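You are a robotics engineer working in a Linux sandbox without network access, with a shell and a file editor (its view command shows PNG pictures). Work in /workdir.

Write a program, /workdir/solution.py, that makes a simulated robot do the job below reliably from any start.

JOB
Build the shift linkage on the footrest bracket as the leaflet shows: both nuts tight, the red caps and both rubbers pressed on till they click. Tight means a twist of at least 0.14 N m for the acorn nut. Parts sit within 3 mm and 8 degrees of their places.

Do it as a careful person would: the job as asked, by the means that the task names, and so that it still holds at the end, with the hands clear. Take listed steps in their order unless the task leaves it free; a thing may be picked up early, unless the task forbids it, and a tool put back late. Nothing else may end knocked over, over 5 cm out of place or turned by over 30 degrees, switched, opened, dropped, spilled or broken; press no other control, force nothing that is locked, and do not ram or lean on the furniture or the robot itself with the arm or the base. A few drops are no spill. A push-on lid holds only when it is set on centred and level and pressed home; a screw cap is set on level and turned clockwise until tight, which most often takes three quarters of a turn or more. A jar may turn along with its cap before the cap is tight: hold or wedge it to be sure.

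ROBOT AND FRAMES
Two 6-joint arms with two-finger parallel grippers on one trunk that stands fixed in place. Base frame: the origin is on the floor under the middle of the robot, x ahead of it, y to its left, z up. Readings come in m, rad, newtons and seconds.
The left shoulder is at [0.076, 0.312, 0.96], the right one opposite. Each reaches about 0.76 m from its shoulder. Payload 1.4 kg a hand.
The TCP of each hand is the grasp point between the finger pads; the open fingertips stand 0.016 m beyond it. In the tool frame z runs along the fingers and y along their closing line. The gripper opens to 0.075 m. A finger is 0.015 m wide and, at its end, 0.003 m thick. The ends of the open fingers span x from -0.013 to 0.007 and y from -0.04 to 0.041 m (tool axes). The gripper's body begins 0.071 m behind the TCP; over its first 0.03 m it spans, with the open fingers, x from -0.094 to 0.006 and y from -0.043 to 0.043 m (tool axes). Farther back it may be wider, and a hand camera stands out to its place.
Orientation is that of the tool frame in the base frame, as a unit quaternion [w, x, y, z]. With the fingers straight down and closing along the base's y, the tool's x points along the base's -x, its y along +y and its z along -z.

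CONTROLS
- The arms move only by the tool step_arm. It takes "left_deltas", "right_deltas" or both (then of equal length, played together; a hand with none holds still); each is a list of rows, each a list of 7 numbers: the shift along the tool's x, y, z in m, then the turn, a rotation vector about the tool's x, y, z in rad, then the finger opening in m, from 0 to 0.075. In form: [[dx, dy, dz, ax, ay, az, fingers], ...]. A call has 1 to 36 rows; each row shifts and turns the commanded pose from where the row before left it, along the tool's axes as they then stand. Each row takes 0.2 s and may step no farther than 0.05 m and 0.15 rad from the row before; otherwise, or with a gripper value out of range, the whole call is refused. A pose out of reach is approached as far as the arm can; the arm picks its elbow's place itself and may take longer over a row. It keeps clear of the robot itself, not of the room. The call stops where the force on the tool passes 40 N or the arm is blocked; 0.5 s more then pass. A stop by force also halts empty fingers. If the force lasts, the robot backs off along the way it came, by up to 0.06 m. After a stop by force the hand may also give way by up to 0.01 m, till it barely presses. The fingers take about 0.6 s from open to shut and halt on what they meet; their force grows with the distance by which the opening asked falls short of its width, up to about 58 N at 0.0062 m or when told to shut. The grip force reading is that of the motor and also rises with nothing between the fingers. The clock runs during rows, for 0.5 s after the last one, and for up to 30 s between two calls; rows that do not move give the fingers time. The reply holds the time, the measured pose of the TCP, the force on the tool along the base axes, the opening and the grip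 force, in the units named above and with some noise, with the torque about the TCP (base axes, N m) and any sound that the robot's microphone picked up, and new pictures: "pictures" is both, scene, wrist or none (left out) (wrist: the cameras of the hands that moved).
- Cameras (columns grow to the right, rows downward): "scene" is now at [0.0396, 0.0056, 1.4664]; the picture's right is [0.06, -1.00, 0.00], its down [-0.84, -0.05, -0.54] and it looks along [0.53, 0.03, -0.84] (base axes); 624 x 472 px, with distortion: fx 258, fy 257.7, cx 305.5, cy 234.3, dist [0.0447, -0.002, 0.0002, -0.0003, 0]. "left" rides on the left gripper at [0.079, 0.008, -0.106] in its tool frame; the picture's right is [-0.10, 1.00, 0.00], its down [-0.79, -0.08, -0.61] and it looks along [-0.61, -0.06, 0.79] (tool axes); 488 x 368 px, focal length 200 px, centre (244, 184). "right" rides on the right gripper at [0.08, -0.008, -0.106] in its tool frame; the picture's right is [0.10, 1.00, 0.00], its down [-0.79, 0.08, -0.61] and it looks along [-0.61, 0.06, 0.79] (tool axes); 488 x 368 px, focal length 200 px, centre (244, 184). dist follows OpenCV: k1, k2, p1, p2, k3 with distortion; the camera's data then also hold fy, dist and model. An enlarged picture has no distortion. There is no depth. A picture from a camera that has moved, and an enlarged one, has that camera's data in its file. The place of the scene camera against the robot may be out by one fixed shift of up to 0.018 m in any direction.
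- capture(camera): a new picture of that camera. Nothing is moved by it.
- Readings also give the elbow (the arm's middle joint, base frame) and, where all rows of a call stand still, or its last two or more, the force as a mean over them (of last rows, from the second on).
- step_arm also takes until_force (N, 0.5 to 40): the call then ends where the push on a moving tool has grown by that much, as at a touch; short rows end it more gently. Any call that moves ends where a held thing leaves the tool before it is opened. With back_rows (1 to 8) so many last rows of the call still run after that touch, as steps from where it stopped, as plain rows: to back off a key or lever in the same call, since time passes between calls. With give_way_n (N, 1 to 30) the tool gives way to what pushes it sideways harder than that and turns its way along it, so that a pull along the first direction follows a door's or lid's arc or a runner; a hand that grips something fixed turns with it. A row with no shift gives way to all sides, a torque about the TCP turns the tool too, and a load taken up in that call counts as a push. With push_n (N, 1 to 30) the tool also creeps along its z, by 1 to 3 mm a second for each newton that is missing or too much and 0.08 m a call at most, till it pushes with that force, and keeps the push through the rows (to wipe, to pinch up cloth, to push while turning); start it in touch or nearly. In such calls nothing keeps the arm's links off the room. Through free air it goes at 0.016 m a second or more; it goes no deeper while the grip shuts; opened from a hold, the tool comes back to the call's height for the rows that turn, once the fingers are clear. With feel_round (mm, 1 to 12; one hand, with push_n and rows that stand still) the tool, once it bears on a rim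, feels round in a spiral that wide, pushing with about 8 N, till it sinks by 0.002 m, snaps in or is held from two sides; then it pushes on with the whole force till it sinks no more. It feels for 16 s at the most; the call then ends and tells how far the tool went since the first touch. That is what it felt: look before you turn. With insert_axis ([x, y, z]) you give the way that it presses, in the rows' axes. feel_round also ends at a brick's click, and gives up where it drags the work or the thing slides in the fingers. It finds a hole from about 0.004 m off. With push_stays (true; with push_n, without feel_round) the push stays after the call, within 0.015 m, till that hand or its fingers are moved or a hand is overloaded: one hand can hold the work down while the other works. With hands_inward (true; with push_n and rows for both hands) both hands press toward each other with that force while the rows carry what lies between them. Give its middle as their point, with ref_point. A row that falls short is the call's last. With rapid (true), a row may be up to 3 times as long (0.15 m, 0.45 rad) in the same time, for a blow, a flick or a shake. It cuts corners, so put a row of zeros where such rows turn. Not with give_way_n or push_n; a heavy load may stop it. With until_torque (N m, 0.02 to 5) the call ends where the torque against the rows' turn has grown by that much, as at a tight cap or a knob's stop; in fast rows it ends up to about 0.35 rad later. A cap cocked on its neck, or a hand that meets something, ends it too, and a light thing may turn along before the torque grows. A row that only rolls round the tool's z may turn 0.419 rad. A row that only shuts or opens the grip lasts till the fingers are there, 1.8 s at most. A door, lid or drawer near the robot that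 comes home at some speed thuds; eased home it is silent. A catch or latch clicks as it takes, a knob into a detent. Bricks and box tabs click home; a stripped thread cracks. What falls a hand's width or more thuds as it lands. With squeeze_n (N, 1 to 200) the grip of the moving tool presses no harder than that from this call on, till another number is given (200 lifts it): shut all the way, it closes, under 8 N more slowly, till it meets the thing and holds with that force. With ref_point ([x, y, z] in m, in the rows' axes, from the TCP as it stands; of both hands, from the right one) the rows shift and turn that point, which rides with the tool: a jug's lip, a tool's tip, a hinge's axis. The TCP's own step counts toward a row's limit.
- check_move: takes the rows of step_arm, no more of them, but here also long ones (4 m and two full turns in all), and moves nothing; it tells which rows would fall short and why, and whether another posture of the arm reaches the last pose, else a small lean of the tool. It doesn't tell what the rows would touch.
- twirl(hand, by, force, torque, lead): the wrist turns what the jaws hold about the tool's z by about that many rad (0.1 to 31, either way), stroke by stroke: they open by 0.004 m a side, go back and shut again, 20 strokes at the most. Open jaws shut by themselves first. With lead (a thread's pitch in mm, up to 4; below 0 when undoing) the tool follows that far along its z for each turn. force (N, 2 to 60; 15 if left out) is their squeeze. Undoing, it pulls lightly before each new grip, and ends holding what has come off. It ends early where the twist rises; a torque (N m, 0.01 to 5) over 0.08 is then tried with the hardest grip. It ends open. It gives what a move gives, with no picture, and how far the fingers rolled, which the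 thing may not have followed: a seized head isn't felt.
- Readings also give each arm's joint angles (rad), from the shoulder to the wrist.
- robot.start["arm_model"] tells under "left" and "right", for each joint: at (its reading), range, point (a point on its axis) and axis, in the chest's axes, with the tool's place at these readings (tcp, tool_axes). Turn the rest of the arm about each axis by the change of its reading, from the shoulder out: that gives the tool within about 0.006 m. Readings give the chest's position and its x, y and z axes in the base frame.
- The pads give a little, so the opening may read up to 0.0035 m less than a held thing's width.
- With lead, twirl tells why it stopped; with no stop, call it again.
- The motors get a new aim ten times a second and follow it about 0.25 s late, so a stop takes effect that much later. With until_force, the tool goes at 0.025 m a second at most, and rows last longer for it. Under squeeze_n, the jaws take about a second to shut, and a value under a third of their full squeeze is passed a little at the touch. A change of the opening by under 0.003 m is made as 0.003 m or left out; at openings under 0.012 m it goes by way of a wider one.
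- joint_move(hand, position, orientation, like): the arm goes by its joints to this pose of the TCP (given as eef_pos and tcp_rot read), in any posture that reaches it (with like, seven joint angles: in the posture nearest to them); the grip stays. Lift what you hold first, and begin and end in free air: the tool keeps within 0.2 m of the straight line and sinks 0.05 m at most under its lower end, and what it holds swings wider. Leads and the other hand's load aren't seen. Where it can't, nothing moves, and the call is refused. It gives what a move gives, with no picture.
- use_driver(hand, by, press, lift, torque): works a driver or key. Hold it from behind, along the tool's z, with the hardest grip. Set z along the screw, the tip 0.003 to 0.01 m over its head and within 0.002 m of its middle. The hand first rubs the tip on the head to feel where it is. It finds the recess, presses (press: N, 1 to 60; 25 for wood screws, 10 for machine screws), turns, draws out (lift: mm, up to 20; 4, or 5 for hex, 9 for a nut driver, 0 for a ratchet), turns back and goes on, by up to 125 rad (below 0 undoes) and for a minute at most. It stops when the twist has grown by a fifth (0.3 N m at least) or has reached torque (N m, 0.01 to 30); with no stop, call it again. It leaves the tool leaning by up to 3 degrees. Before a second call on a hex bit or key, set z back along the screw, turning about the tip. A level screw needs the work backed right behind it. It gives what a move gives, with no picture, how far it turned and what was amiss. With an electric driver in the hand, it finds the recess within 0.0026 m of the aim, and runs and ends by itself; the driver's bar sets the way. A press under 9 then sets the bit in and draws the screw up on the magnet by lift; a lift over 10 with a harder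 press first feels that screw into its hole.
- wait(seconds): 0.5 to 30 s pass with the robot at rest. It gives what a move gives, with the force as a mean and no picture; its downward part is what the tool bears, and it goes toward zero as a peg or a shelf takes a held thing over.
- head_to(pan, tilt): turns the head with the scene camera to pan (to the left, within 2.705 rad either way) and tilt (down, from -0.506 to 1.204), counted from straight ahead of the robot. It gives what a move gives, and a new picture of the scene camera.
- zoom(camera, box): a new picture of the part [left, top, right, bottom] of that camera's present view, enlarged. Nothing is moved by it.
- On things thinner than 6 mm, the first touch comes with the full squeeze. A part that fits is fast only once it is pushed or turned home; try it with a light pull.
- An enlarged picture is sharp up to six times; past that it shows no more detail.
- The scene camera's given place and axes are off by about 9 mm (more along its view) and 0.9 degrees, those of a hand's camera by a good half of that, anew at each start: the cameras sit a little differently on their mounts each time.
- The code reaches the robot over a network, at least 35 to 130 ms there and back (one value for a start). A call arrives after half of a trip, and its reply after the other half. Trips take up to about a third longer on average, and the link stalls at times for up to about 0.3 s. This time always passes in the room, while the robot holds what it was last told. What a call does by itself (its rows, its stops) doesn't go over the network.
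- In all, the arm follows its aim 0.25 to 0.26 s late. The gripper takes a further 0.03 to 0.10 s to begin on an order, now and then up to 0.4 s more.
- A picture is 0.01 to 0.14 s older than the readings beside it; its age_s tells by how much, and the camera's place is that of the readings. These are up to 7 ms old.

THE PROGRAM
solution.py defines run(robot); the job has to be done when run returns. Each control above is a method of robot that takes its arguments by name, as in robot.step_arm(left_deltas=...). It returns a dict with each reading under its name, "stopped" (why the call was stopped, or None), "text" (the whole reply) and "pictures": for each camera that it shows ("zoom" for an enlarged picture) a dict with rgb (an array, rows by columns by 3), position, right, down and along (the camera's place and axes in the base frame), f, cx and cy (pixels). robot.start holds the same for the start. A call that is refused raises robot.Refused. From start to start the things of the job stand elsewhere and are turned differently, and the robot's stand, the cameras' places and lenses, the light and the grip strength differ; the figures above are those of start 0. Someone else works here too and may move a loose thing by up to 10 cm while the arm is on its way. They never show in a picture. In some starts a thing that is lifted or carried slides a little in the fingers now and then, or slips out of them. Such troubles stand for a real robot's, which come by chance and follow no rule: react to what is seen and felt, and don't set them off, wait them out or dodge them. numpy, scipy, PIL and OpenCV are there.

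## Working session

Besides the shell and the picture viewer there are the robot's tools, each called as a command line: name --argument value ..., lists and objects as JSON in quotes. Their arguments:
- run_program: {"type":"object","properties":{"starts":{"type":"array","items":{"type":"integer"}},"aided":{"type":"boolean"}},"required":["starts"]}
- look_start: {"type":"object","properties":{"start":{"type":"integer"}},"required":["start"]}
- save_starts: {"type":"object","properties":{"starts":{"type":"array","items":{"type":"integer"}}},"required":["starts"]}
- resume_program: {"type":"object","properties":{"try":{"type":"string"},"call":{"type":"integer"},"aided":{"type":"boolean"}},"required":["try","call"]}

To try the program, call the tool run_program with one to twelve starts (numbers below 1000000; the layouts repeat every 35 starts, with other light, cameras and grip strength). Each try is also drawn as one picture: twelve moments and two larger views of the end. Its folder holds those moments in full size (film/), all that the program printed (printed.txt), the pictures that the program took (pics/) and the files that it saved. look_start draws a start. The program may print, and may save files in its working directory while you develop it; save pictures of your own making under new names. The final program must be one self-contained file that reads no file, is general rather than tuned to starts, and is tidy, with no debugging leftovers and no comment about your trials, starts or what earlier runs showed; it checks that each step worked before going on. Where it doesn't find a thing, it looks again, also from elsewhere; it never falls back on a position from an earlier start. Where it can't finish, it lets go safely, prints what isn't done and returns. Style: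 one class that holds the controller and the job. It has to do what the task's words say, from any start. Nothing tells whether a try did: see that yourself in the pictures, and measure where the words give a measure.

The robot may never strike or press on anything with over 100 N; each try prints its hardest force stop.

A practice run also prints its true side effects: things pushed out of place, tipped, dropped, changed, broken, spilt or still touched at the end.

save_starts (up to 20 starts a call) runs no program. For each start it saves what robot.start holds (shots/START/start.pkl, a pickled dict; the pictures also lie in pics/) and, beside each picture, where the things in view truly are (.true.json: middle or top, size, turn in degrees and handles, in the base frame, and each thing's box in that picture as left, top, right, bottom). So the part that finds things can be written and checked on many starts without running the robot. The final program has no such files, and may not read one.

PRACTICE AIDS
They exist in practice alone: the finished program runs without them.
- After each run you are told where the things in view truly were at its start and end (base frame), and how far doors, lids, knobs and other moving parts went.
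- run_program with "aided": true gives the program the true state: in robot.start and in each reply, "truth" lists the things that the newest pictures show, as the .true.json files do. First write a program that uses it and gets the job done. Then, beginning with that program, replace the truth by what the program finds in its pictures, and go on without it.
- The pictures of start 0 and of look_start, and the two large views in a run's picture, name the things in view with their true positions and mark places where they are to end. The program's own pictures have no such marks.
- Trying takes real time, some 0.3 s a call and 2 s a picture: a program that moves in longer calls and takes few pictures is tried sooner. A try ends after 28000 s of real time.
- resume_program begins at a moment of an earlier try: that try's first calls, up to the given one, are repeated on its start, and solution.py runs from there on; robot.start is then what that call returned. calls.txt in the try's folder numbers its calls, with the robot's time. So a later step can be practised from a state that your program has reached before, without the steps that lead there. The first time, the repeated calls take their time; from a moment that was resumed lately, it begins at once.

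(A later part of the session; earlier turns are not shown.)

```bash
cd /workdir; ls; ls src dev runs; wc -l src/*; cat src/a_geom.py src/b_shape.py
```

```text
dev
mont.py
pics
runs
shots
solution.py
src
start0
tmp
dev:
base.py
build.py
bundle.py
common.py
e1.py
e2.py
e3.py
e4.py
e5.py
e6.py
f1.py
hooks.py
k1.py
k2.py
k3.py
k4.py
k5.py
k6.py
k7.py
k8.py
k9.py
m1.py
m2.py
m3.py
m4.py
m5.py
m6.py
n1.py
n2.py
n3.py
n4.py
probe.py
r1.py
s1.py
s2.py
show.py
truth.py
vis.py

runs:
002_start0
003_start0
004_start0
005_start0
006_start1
006_start2
006_start3
007_start11
007_start13
007_start14
007_start15
007_start17
007_start5
007_start6
007_start8
008_start0
009_start0
009_start17
010_start0
011_start1
012_start1
013_start1
old0
old1

src:
a_geom.py
b_shape.py
c_parts.py
d_vision.py
e_find.py
f_arm.py
g_plan.py
h_steps.py
i_ctrl.py
  151 src/a_geom.py
   96 src/b_shape.py
  204 src/c_parts.py
  149 src/d_vision.py
  151 src/e_find.py
   65 src/f_arm.py
  152 src/g_plan.py
   35 src/h_steps.py
  284 src/i_ctrl.py
 1287 total
"""Builds the shift linkage on the footrest bracket with two arms and three cameras.

Lengths are in mm and angles in rad. Poses are 4 x 4 matrices in the work frame, which has its
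origin on the tray floor under the middle of the bracket, y along the bracket and z up.
"""
from itertools import product
from types import SimpleNamespace as Record

import cv2
import numpy as np
from scipy.spatial.transform import Rotation

DEG = np.pi / 180
EX, EY, EZ = np.eye(3)
EYE = np.eye(4)
HANDS = ("left", "right")


# ---------------------------------------------------------------- rigid motions

def unit(v):
    return v / np.maximum(np.linalg.norm(v, axis=-1, keepdims=True), 1e-12)


def rot(vector):
    vector = np.array(vector, float)
    return Rotation.from_rotvec(vector.reshape(-1, 3)).as_matrix().reshape(*vector.shape, 3)


def rotvec(R):
    return Rotation.from_matrix(np.array(R).reshape(-1, 3, 3)).as_rotvec().reshape(R.shape[:-1])


def pose(p=(0, 0, 0), R=np.eye(3)):
    p = np.asarray(p, float)
    T = np.zeros((*np.broadcast_shapes(p.shape[:-1], R.shape[:-2]), 4, 4))
    T[..., :3, :3], T[..., :3, 3], T[..., 3, 3] = R, p, 1
    return T


def turn(axis, angle):
    return pose(R=rot(np.multiply.outer(angle, axis)))


def inv(T):
    R = np.swapaxes(T[..., :3, :3], -1, -2)
    return pose(-(R @ T[..., :3, 3:])[..., 0], R)


def apply(T, points):
    points = np.asarray(points, float)
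    shift = T[..., :3, 3] if points.ndim == 1 else T[..., None, :3, 3]
    return points @ np.swapaxes(T[..., :3, :3], -1, -2) + shift


def nudged(T, step):
    """T shifted, and turned about its own origin, by a step along the outer axes."""
    return pose(T[..., :3, 3] + step[..., :3], rot(step[..., 3:]) @ T[..., :3, :3])


def gap(A, B):
    """The step that nudges A into B."""
    R = B[..., :3, :3] @ np.swapaxes(A[..., :3, :3], -1, -2)
    return np.concatenate([B[..., :3, 3] - A[..., :3, 3], rotvec(R)], -1)


def raised(T, height):
    return pose(np.multiply.outer(height, EZ)) @ T


def wrap(angle, period=2 * np.pi):
    return (angle + period / 2) % period - period / 2


def angle_about(axis, a, b):
    def dot(u, v):
        return (u * v).sum(-1)
    return np.arctan2(dot(np.cross(a, b), axis), dot(a, b) - dot(a, axis) * dot(b, axis))


def heading(T):
    return np.arctan2(T[..., 1, 0], T[..., 0, 0])


def downward(yaw, lean=0.0):
    """Fingers down with the camera on the side opposite yaw; they lean toward yaw by lean."""
    return turn(EZ, yaw) @ turn(EY, np.pi - np.asarray(lean))


# ---------------------------------------------------------------- arm kinematics

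def make_chain(model, chest):
    used = [0, 1, 3, 4, 5, 6]
    points = (np.array(model["point"])[used] + chest) * 1000
    axes = unit(np.array(model["axis"])[used])
    axes[2] = axes[3] = axes[1]
    tool = pose((np.array(model["tcp"]) + chest) * 1000,
                Rotation.from_matrix(np.transpose(model["tool_axes"])).as_matrix())
    wrist = points[5] + axes[5] * ((points[4] - points[5]) @ axes[5])
    return Record(at=np.array(model["at"])[used], limits=np.array(model["range"])[used],
                  points=points, axes=axes, tool=tool, wrist=wrist)


def forward(chain, q):
    """Tool poses and Jacobians for joint angles."""
    T, axes, points = EYE, [], []
    for axis, point, angle in zip(chain.axes, chain.points, np.moveaxis(q - chain.at, -1, 0)):
        T = T @ pose(point) @ turn(axis, angle) @ pose(-point)
        axes.append(T[..., :3, :3] @ axis)
        points.append(apply(T, point))
    T = T @ chain.tool
    columns = [np.concatenate([np.cross(a, T[..., :3, 3] - p), a], -1) for a, p in zip(axes, points)]
    return T, np.stack(columns, -1)


def backward(chain, T):
    """Joint angles for tool poses; the elbow's is NaN where the arm is too short."""
    p, a = chain.points, chain.axes
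    out = unit(np.cross(a[1], EZ))
    out *= np.sign(out @ (chain.wrist - p[0]))
    up = np.cross(a[1], out)

    def flat(v):
        return v @ out + 1j * (v @ up)

    M = T @ inv(chain.tool)
    swing = angle_about(a[0], out, apply(M, chain.wrist) - p[0])
    M = pose(p[0]) @ turn(a[0], -swing) @ pose(-p[0]) @ M
    roll_axis = M[..., :3, :3] @ a[5]
    bend_axis = unit(np.cross(a[1], roll_axis)) * np.sign(np.cross(a[1], a[5]) @ a[4])
    pitch = np.angle(flat(bend_axis) / flat(a[4]))
    reach = flat(apply(M, chain.wrist) - p[1]) - flat(chain.wrist - p[3]) * np.exp(1j * pitch)
    upper, fore = flat(p[2] - p[1]), flat(p[3] - p[2])
    with np.errstate(invalid="ignore"):
        fold = np.arccos((abs(reach) ** 2 - abs(upper) ** 2 - abs(fore) ** 2) / (2 * abs(upper * fore)))
    elbow = fold * np.sign(np.angle(fore / upper)) - np.angle(fore / upper)
    shoulder = np.angle(reach) - np.angle(upper + fore * np.exp(1j * elbow))
    R = rot(np.multiply.outer(pitch, a[1]))
    bend = angle_about(bend_axis, R @ a[5], roll_axis)
    roll = angle_about(roll_axis, bend_axis, M[..., :3, :3] @ a[4])
    q = chain.at + np.stack([swing, shoulder, elbow, pitch - shoulder - elbow, bend, roll], -1)
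    middle = chain.limits.mean(1)
    return middle + wrap(q - middle)


def joint_room(chain, q):
    """How far the nearest joint is from its limit."""
    room = np.minimum(q - chain.limits[:, 0], chain.limits[:, 1] - q)
    return np.nan_to_num(room, nan=-1.0).min(-1)


# ---------------------------------------------------------------- shapes

def circle(radius, at=(0, 0), corners=32, span=(0, 360)):
    angles = np.linspace(*span, corners, endpoint=span != (0, 360)) * DEG
    return np.c_[np.cos(angles), np.sin(angles)] * radius + at


def rectangle(length, width, at=(0, 0), radius=0):
    corners = np.array([[1, 1], [-1, 1], [-1, -1], [1, -1]]) * [length / 2 - radius, width / 2 - radius]
    if not radius:
        return corners + at
    return np.vstack([circle(radius, c + at, 6, (90 * k, 90 * k + 90)) for k, c in enumerate(corners)])


def solid(outline, low, high, top=None, at=EYE, rims="lh", bore=False, sides=True):
    """A convex outline drawn up from low to high. rims names the ends that show as edges."""
    count = len(outline)
    A = np.c_[outline, np.full(count, low)]
    B = np.c_[outline if top is None else top, np.full(count, high)]
    A2, B2, up = np.roll(A, -1, 0), np.roll(B, -1, 0), np.tile(EZ, (count, 1))
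    normals = unit(np.cross(A2 - A + B2 - B, B - A))
    before = np.roll(normals, 1, 0)
    edges = [np.zeros((0, 13))]
    if "l" in rims:
        edges.append(np.c_[A, A2, -up if bore else normals, -up, np.zeros(count)])
    if "h" in rims:
        edges.append(np.c_[B, B2, up if bore else normals, up, np.zeros(count)])
    if sides and not bore:
        edges.append(np.c_[A, B, normals, before, (normals * before).sum(1) > 0.85])
    edges, R = np.vstack(edges), at[:3, :3]
    faces = np.vstack([normals, -EZ, EZ]) @ R.T
    corners = apply(at, np.vstack([A, B]))
    middle = corners.mean(0)
    return Record(
        edges=np.c_[apply(at, edges[:, :3]), apply(at, edges[:, 3:6]),
                    edges[:, 6:9] @ R.T, edges[:, 9:12] @ R.T, edges[:, 12]],
        faces=faces, offsets=(faces * apply(at, np.vstack([A, A[0], B[0]]))).sum(1), bore=bore,
        corners=corners, middle=middle, radius=np.linalg.norm(corners - middle, axis=1).max())


def cylinder(radius, low, high, centre=(0, 0), top=None, corners=32, **options):
    top = None if top is None else circle(top, centre, corners)
    return solid(circle(radius, centre, corners), low, high, top, **options)


def stud(radius, low, high, centre, chamfer):
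    return [cylinder(radius, low, high - chamfer, centre, corners=20, rims=""),
            cylinder(radius, high - chamfer, high, centre, radius - chamfer, 20, rims="h")]


def bar(length, half_width, height, direction):
    outline = np.vstack([[12, -half_width], circle(half_width, (length, 0), 9, (-90, 90)), [12, half_width]])
    return solid(outline, 0, height, at=turn(EZ, direction))


def make_shape(solids, like=None):
    """Solids together with points along their edges."""
    edges = np.vstack([s.edges for s in solids])
    owner = np.concatenate([np.full(len(s.edges), k) for k, s in enumerate(solids)])
    counts = np.maximum(1, np.linalg.norm(edges[:, 3:6] - edges[:, :3], axis=1).round()).astype(int)
    index = np.repeat(np.arange(len(edges)), counts)
    share = np.concatenate([(np.arange(n) + 0.5) / n for n in counts])
    if like is not None:
        index, share = like.index, like.share
    edges, owner = edges[index], owner[index]
    points = edges[:, :3] + (edges[:, 3:6] - edges[:, :3]) * share[:, None]
    keep = np.ones(len(points), bool)
    for k, s in enumerate(solids):
        if not s.bore and like is None:
            depth = points @ s.faces.T - s.offsets
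            buried = (depth < 0.05).all(1) & ((depth > -0.3).sum(1) <= 1)
            keep &= ~(buried & (owner != k) & ~np.array([o.bore for o in solids])[owner])
    edges = edges[keep]
    return Record(solids=[s for s in solids if not s.bore], points=points[keep], index=index[keep], share=share[keep],
                  along=unit(edges[:, 3:6] - edges[:, :3]), normals=(edges[:, 6:9], edges[:, 9:12]),
                  smooth=edges[:, 12] > 0)


def hidden(shape, eye, points, slack=0.15):
    """Which points the shape covers, seen from eye; a negative slack widens the shape."""
    rays = points - eye
    lengths = (rays * rays).sum(1)
    covered = np.zeros(len(points), bool)
    for s in shape.solids:
        share = np.clip(rays @ (s.middle - eye) / lengths, 0, 1)
        miss = eye + share[:, None] * rays - s.middle
        near = np.flatnonzero(((miss * miss).sum(1) < (s.radius + 2) ** 2) & ~covered)
        if len(near):
            speed = rays[near] @ s.faces.T
            with np.errstate(all="ignore"):
                meet = (s.offsets - slack - s.faces @ eye) / speed
            enter = np.maximum(np.where(speed < 0, meet, 0).max(1), 0)
            covered[near] = enter < np.minimum(np.where(speed >= 0, meet, 1).min(1), 1)
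    return covered
```

```bash
cd /workdir; cat src/c_parts.py src/d_vision.py
```

```text
# ---------------------------------------------------------------- the station, the parts, the hand

PIVOT, SHAFT, POST = (-5, 40), (-5, -100), (20, 100)
CRANK = 45
TOE = (75, -30)
TRAY = (-125, 175, -330, 330)
MAT_LEVEL = -4


def station_solids():
    casting = [np.vstack([circle(21.31 - inset, SHAFT, 10, (181, 354)), circle(23.27 - inset, POST, 10, (-6, 148)),
                          [inset - 28.56, 44.49]]) for inset in (0, 1.80)]
    along_x, along_y = turn(EY, np.pi / 2), turn(EX, np.pi / 2)
    return [
        solid(rectangle(109.41, 269.42), 1.57, 14),
        solid(casting[0], 14, 21.52, rims="l"),
        solid(casting[0], 21.52, 23.90, casting[1], rims="", sides=False),
        solid(casting[0], 14, 21.52, rims="h", sides=False),
        *[cylinder(16.18, 23.90, 26, centre) for centre in (PIVOT, SHAFT, POST)],
        *[cylinder(7.02, 23.90, 27.06, (0, y), corners=6, rims="h", sides=False) for y in (-5, -55)],
        *stud(5.05, 26, 55.77, PIVOT, 0.98),
        solid(rectangle(12.12, 12.12, SHAFT), 26, 42.67, rims="h"),
        *stud(5.05, 42.67, 55.77, SHAFT, 0.98),
        *stud(8.85, 26, 106.57, POST, 1.90),
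        solid(rectangle(35.03, 169.97, (120, -10)), 1.57, 8),
        *[solid(rectangle(25.78, 19.76, (120, y)), 8, 16.05, rims="h") for y in (60, -80)],
        solid(rectangle(39.91, 39.91, (-75, 255)), 1.57, 8),
        *[cylinder(2.33, -310, 310, corners=12, rims="", at=pose([25 + 147.15 * side, 0, 5.02]) @ along_y) for side in (1, -1)],
        *[cylinder(2.33, -130, 130, corners=12, rims="", at=pose([25, 327.17 * side, 5.02]) @ along_x) for side in (1, -1)]]


def bushing_solids():
    return [cylinder(13.8, 0, 3.9), cylinder(8.8, 3.9, 15.8), cylinder(5.35, 0, 15.8, bore=True)]


def lever_solids():
    return [cylinder(17.85, 0, 12.0), cylinder(9.3, 0, 12.0, bore=True),
            bar(CRANK, 7.46, 11.7, np.pi), bar(np.hypot(*TOE), 7.46, 11.7, np.arctan2(*TOE[::-1])),
            *stud(3.0, 11.7, 27.9, (-CRANK, 0), 0.6), *stud(4.95, 11.7, 47.9, TOE, 1.2)]


def washer_solids():
    return [cylinder(13.8, 0, 2.9), cylinder(5.8, 0, 2.9, bore=True)]


def arm_solids():
    return [cylinder(15.85, 0, 18.6), solid(rectangle(12.4, 12.4), 0, 18.6, bore=True),
            bar(CRANK, 7.6, 15.6, np.pi), *stud(2.9, 15.6, 32.5, (-CRANK, 0), 0.6)]


def nut_solids():
    radii, levels = 8.2 * np.cos(np.arange(5) * 0.37), 11.6 + 7.4 * np.sin(np.arange(5) * 0.37)
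    return [cylinder(10.97, 0, 11.6, corners=6),
            *[cylinder(radii[k], *levels[k:k + 2], top=radii[k + 1], corners=24, rims="") for k in range(4)]]


def rod_solids():
    ends = [(0, 70), (0, -70)]
    return [*[cylinder(9.0, 0, 7.9, end) for end in ends], *[cylinder(3.4, 0, 7.9, end, bore=True) for end in ends],
            *[solid(rectangle(7.0, 16, (0, y)), 0.9, 7.1) for y in (54, -54)],
            cylinder(3.1, -46, 46, corners=16, at=pose([0, 0, 4]) @ turn(EX, np.pi / 2), rims="")]


def cap_solids():
    return [cylinder(7.45, 0, 13.3), cylinder(7.45, 13.3, 14.4, top=2, rims="", sides=False)]


def rubber_solids(radius, core, bore, start, width, ribs, neck, lip, length, crown):
    return [*[cylinder(radius, 8 * k + start, 8 * k + start + width, corners=24) for k in range(ribs)],
            cylinder(core, 0, neck, corners=24, rims=""), cylinder(bore, 0, 10, corners=24, rims="l", bore=True),
            cylinder(core, neck, lip, top=radius, corners=24, rims="h"),
            cylinder(radius, lip, length, top=crown, corners=24, rims="h")]


def peg_rubber_solids():
    return rubber_solids(16.9, 15.5, 9.3, 0.5, 4.5, 10, 80.0, 85.0, 87.0, 14.5)


def toe_rubber_solids():
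    return rubber_solids(10.9, 9.6, 5.3, 0.5, 4.5, 5, 38.5, 41.5, 43.0, 9.0)


FINGER_LAYERS = [  # z, then the back in x and the inner and outer face in y; the front is at x = 6
    (16, -4.74, 0, 2.37), (14, -6.67, 0, 3.05), (4, -16.16, 0, 4.84), (-8, -26.8, 0.63, 6.91),
    (-14, -32.2, 1.02, 8.7), (-22, -39.6, 1.52, 12.11), (-34, -50.12, 2.24, 17.15), (-44, -60.28, 2.86, 21.34)]


def finger_solids(side, opening=0):
    outlines = [np.array([[6, outer], [back, outer], [back, inner], [6, inner]])[::side] * [1, side]
                + [0, side * opening / 2] for _, back, inner, outer in FINGER_LAYERS]
    return [solid(outlines[k + 1], FINGER_LAYERS[k + 1][0], FINGER_LAYERS[k][0], outlines[k], rims="" if k else "h")
            for k in range(len(outlines) - 1)]


STATION = make_shape(station_solids())
FINGERS = {side: make_shape(finger_solids(side)) for side in (1, -1)}
PALM = make_shape([solid(rectangle(100, 130, (-44, 0)), -200, -44)])


def hand_screens(opening):
    return [(FINGERS[side], pose([0, side * opening / 2, 0])) for side in (1, -1)] + [(PALM, EYE)]


def box_points(low, high, spacing):
    axes = [np.linspace(a, b, int(np.ceil((b - a) / spacing)) + 1) for a, b in zip(low, high)]
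    points = np.array(list(product(*axes)))
    return points[(np.isclose(points, low) | np.isclose(points, high)).any(1)]


BODY_POINTS = np.vstack([box_points((-100, -55, -100), (8, 55, -53), 24),
                         box_points((-80, -38, -240), (-8, 38, -120), 40),
                         apply(pose([79.5, 0, -106]) @ turn(EY, -0.66), box_points((-60, -21, -14), (13, 21, 13), 22))])


def finger_points():
    layers, points = np.array(FINGER_LAYERS)[::-1], []
    for z in (16, 11, 5, -2, -10, -19, -28, -37, -45):
        back, inner, outer = (np.interp(z, layers[:, 0], layers[:, k]) for k in (1, 2, 3))
        points += product(np.linspace(back, 6, int((6 - back) / (7 if z > -5 else 12)) + 2),
                          np.outer([-1, 1], [inner + 0.01, outer]).ravel(), [z])
    return np.array(points)


HAND_POINTS = np.vstack([finger_points(), BODY_POINTS])
HAND_MARGINS = np.digitize(-HAND_POINTS[:, 2], [5, 40])


def hand_points(opening):
    outward = np.sign(HAND_POINTS[:, 1:2]) * (HAND_POINTS[:, 2:] > -50) * EY
    return HAND_POINTS + np.multiply.outer(opening, outward) / 2


def rest(width, tips, yaws=(0,), spots=((0, 0),), leans=(-20, -10, 0, 10, 20, 30, 38, 45), lying=EYE, rolls=(EYE,)):
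    """A way in which a part stands or lies on level ground, with the grips that take it from there.

    Of the fingertips' heights and their spots, the earlier ones are preferred.
    """
    grips, costs = [], []
    for (i, tip), (j, spot), yaw, lean, roll in product(enumerate(tips), enumerate(spots), yaws, leans, rolls):
        fingers = roll @ pose([*spot, tip + 0.8 * bool(lean)]) @ downward(yaw * DEG, lean * DEG)
        grips.append(inv(lying) @ fingers @ pose([-0.5 - 7 * np.sin(lean * DEG), 0, -16]))
        costs.append(0.5 * i + 0.3 * j + 2 * (1 + fingers[2, 2]))
    return Record(pose=lying, widths=np.full(len(grips), width), grips=np.array(grips), costs=np.array(costs))


def joined(a, b):
    """One rest with the grips of two; those of the second are a last resort."""
    return Record(pose=a.pose, widths=np.r_[a.widths, b.widths], grips=np.vstack([a.grips, b.grips]),
                  costs=np.r_[a.costs, b.costs + 1.5])


def on_side(axis_height, length):
    return pose([-length / 2, 0, axis_height]) @ turn(EY, np.pi / 2)


def both_ways(*yaws):
    return [yaw + half for yaw in yaws for half in (0, 180)]


ROUND = 24


def turns(count):
    return turn(EZ, np.arange(count) * 2 * np.pi / count)


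def make_kind(solids, symmetry, squeeze, *rests):
    """A kind of part; grips in which the open hand would touch it are left out."""
    shape = make_shape(solids)
    for way in rests:
        way.turned = symmetry < ROUND or abs(way.pose[2, 2]) < 0.5
        points = apply(way.grips, hand_points(way.widths + 10))
        free = np.all([(points @ s.faces.T - s.offsets > 2).any(-1)
                       | (np.linalg.norm(points - s.middle, axis=-1) > s.radius + 2) for s in shape.solids], (0, 2))
        way.grips, way.widths, way.costs = way.grips[free], way.widths[free], way.costs[free]
    return Record(shape=shape, symmetry=symmetry, squeeze=squeeze, rests=rests)


ROD_ROLLS = pose([0, 0, 4]) @ turn(EY, np.arange(-40, 41, 10) * DEG) @ pose([0, 0, -4])
KINDS = {
    "bushing": make_kind(bushing_solids(), ROUND, 30, rest(17.6, [6.5])),
    "lever": make_kind(lever_solids(), 1, 45, rest(35.7, [2.5, 5], both_ways(-40, -25, -10, 5, 20))),
    "washer": make_kind(washer_solids(), ROUND, 25, rest(27.6, [-2.5], leans=(-10, 0, 10, 20))),
    "arm": make_kind(arm_solids(), 1, 45, rest(31.7, [5, 9], both_ways(-40, -20, 0, 20, 40))),
    "nut": make_kind(nut_solids(), 6, 30, rest(19, [2.5, 5])),
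    "rod": make_kind(rod_solids(), 2, 45, rest(6.2, [-2], [90], [(0, 0), (0, 18), (0, -18), (0, 34), (0, -34)],
                                               leans=(-10, 0, 10, 20, 30), rolls=ROD_ROLLS)),
    "cap": make_kind(cap_solids(), ROUND, 12, rest(14.9, [3, 5.5, 7.5])),
    "peg rubber": make_kind(peg_rubber_solids(), ROUND, 20,
                            rest(33, [4, 9, 12], both_ways(0), [(12, 0), (24, 0), (0, 0)], lying=on_side(16.3, 87)), rest(33, [58])),
    "toe rubber": make_kind(toe_rubber_solids(), ROUND, 15,
                            joined(rest(21, [2, 5], both_ways(0), [(3, 0), (9, 0)], lying=on_side(10.5, 43)),
                                   rest(43, [2, 6, 9], both_ways(90), lying=on_side(10.5, 43))), rest(21, [22])),
}


def make_part(kind, T, way=None):
    return Record(kind=kind, shape=KINDS[kind].shape, pose=T, way=way, score=0.0)


def ground_level(x, y):
    return 0 if TRAY[0] < x < TRAY[1] and TRAY[2] < y < TRAY[3] else MAT_LEVEL


# ---------------------------------------------------------------- matching shapes to pictures

def make_view(picture):
    axes = np.transpose([picture[name] for name in ("right", "down", "along")])
    rgb = np.asarray(picture["rgb"])
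    return Record(rgb=rgb, f=picture["f"], centre=np.array([picture["cx"], picture["cy"]]) - 0.5,
                  size=np.array(rgb.shape[1::-1]), maps={},
                  pose=pose(np.array(picture["position"]) * 1000, Rotation.from_matrix(axes).as_matrix()),
                  tones=cv2.GaussianBlur(np.sqrt(rgb.astype(np.float32) + 8) * 16, (0, 0), 0.8))


def project(view, points):
    return points[..., :2] / np.maximum(points[..., 2:], 1e-3) * view.f + view.centre


def in_frame(view, pixels, margin=3):
    return ((pixels > margin) & (pixels < view.size - 1 - margin)).all(-1)


def outline(view, shape, T, screens=(), spacing=4):
    """Visible edge points of a shape at T (camera frame): indices, pixels and normals."""
    eye = inv(T)[:3, 3]
    front, front2 = (((eye - shape.points) * n).sum(1) > 0 for n in shape.normals)
    index = np.flatnonzero(np.where(shape.smooth, front != front2, front | front2))
    points = apply(T, shape.points[index])
    pixels = project(view, points)
    normals = unit(project(view, points + 0.1 * shape.along[index] @ T[:3, :3].T) - pixels)[:, ::-1] * [1, -1]
    cells = np.c_[pixels // spacing, np.arctan2(*normals.T) % np.pi // 0.8] @ [1e6, 1e2, 1]
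    keep = np.flatnonzero(in_frame(view, pixels) & (points[:, 2] > 10))
    keep = keep[~hidden(shape, eye, shape.points[index[keep]])]
    keep = keep[np.unique(cells[keep], return_index=True)[1]]
    for screen, place, slack in screens:
        back = inv(place)
        keep = keep[~hidden(screen, back[:3, 3], apply(back, points[keep]), slack)]
    return index[keep], pixels[keep], normals[keep]


def find_edges(view, pixels, normals, reach):
    """Distance along each normal to the likeliest edge, and that edge's weight."""
    steps = np.arange(-reach - 1, reach + 1.01, 0.5)
    profile = 0
    for side in (-1.5, 0, 1.5):
        spots = (pixels + side * normals[:, ::-1] * [1, -1])[:, None] + steps[:, None] * normals[:, None]
        profile = profile + cv2.remap(view.tones, spots.astype(np.float32), None, cv2.INTER_LINEAR,
                                      borderMode=cv2.BORDER_REPLICATE)
    slope = np.linalg.norm(profile[:, 2:] - profile[:, :-2], axis=2) / 3
    a, b, c, steps = slope[:, :-2], slope[:, 1:-1], slope[:, 2:], steps[2:-2]
    merit = np.where((b >= a) & (b > c), np.sqrt(b) * np.exp(-0.5 * (steps / (0.6 * reach)) ** 2), 0)
    best = np.arange(len(pixels)), merit.argmax(1)
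    weight = np.where(merit[best] > 0, np.clip((b[best] - 2.5) / 10, 0, 1), 0)
    shift = steps[best[1]] + 0.25 * (a - c)[best] / np.minimum((a - 2 * b + c)[best], -1e-6)
    return np.where(weight > 0, shift, 0), weight


def edge_maps(view, shrink):
    """How strongly each pixel shows an edge, for twelve directions."""
    if shrink not in view.maps:
        tones = cv2.resize(view.tones, None, fx=1 / shrink, fy=1 / shrink, interpolation=cv2.INTER_AREA)
        gx, gy = (cv2.Sobel(tones, cv2.CV_32F, k, 1 - k, scale=1 / 8) for k in (1, 0))
        xx, xy, yy = (gx * gx).sum(2), (gx * gy).sum(2), (gy * gy).sum(2)
        power = xx + yy + 1e-6
        strength = np.sqrt(power) / (np.sqrt(power) + 5)
        maps = []
        for angle in np.arange(12) * np.pi / 6:
            response = strength * np.maximum(0, ((xx - yy) * np.cos(angle) + 2 * xy * np.sin(angle)) / power) ** 2
            maps.append(cv2.GaussianBlur(response, (0, 0), 1.1) - cv2.GaussianBlur(response, (0, 0), 7))
        view.maps[shrink] = np.array(maps, np.float32)
    return view.maps[shrink]


def best_shift(view, pixels, normals, reach, shrink=1):
    """The shift in pixels, up to reach, that lays an outline best on the picture, and its merit."""
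    maps, r = edge_maps(view, shrink), int(reach / shrink)
    bins = np.round(np.arctan2(normals[:, 1], normals[:, 0]) / np.pi * 12).astype(int) % 12
    total = np.zeros((2 * r + 1, 2 * r + 1), np.float32)
    for (x, y), k in zip((np.round((pixels + 0.5) / shrink - 0.5).astype(int) - r).tolist(), bins):
        patch = maps[k, max(y, 0):max(y + 2 * r + 1, 0), max(x, 0):max(x + 2 * r + 1, 0)]
        top, left = max(-y, 0), max(-x, 0)
        total[top:top + patch.shape[0], left:left + patch.shape[1]] += patch
    row, column = np.unravel_index(total.argmax(), total.shape)
    return np.array([column - r, row - r]) * shrink, float(total[row, column])


def spread(shift, tilt):
    """A pose's covariance from its deviations along and about x, y and z."""
    return np.diag(np.r_[np.broadcast_to(shift, 3), np.broadcast_to(tilt, 3)] ** 2 + 1e-10)


def target(shape, T, doubt=None, riding=False):
    """A shape to match; it rides with the camera's carrier or stands in the work frame."""
    return Record(shape=shape, pose=T, prior=T, doubt=doubt, riding=riding, score=0.0, count=0)


def match(views, carrier, doubt, mount, targets, screens=(), reaches=(6, 4, 3, 2, 2), start=None):
    """Fits the pose of a camera's carrier, and of the targets in doubt, to the pictures' edges.

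    Screens ride with the carrier and only cover things. Returns the carrier's pose and the
    information that the pictures hold about it; targets get their pose and score.
    """
    T = carrier if start is None else start
    loose = [t for t in targets if t.doubt is not None]
    slots = {id(t): slice(6 * k + 6, 6 * k + 12) for k, t in enumerate(loose)}
    priors = np.zeros((6 * len(loose) + 6,) * 2)
    for k, covariance in enumerate([doubt] + [t.doubt for t in loose]):
        priors[6 * k:6 * k + 6, 6 * k:6 * k + 6] = np.linalg.inv(covariance)

    def seen_from(t):
        return inv(mount if t.riding else T @ mount)

    for reach in reaches:
        covers = [(shape, inv(mount) @ place, -0.7) for shape, place in screens]
        found = []
        for t in targets:
            others = covers + [(o.shape, seen_from(o) @ o.pose, 0.15) for o in targets if o is not t]
            for view in views:
                index, pixels, normals = outline(view, t.shape, seen_from(t) @ t.pose, others)
                if len(index):
                    shift, weight = find_edges(view, pixels, normals, reach)
                    found.append((t, view, index, pixels + shift[:, None] * normals, normals, weight))
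        for _ in range(3):
            H = priors.copy()
            b = priors @ np.concatenate([gap(T, carrier)] + [gap(t.pose, t.prior) for t in loose])
            for t in targets:
                t.score = t.count = 0
            for t, view, index, edges, normals, weight in found:
                V, points = seen_from(t), apply(t.pose, t.shape.points[index])
                P = apply(V, points)
                miss = ((edges - project(view, P)) * normals).sum(1)
                scale = view.f / P[:, 2]
                slope = np.c_[normals, -(normals * P[:, :2]).sum(1) / P[:, 2]] * scale[:, None] @ V[:3, :3]
                J = np.zeros((len(index), len(b)))
                if not t.riding:
                    J[:, :6] = -np.c_[slope, np.cross(points - T[:3, 3], slope)]
                if t.doubt is not None:
                    J[:, slots[id(t)]] = np.c_[slope, np.cross(points - t.pose[:3, 3], slope)]
                trust = weight / (1 + (miss / (0.3 * reach)) ** 2) ** 2 / (0.4 + 0.04 * scale ** 2)
                H += J.T @ (J * trust[:, None])
                b += J.T @ (trust * miss)
                t.score += (weight * (abs(miss) < 0.8 + 0.1 * scale)).sum()
                t.count += len(index)
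            step = np.linalg.solve(H, b)
            T = nudged(T, step[:6])
            for t in loose:
                t.pose = nudged(t.pose, step[slots[id(t)]])
    for t in targets:
        t.score /= max(t.count, 1)
    return T, np.linalg.inv(np.linalg.inv(H)[:6, :6]) - priors[:6, :6]
```

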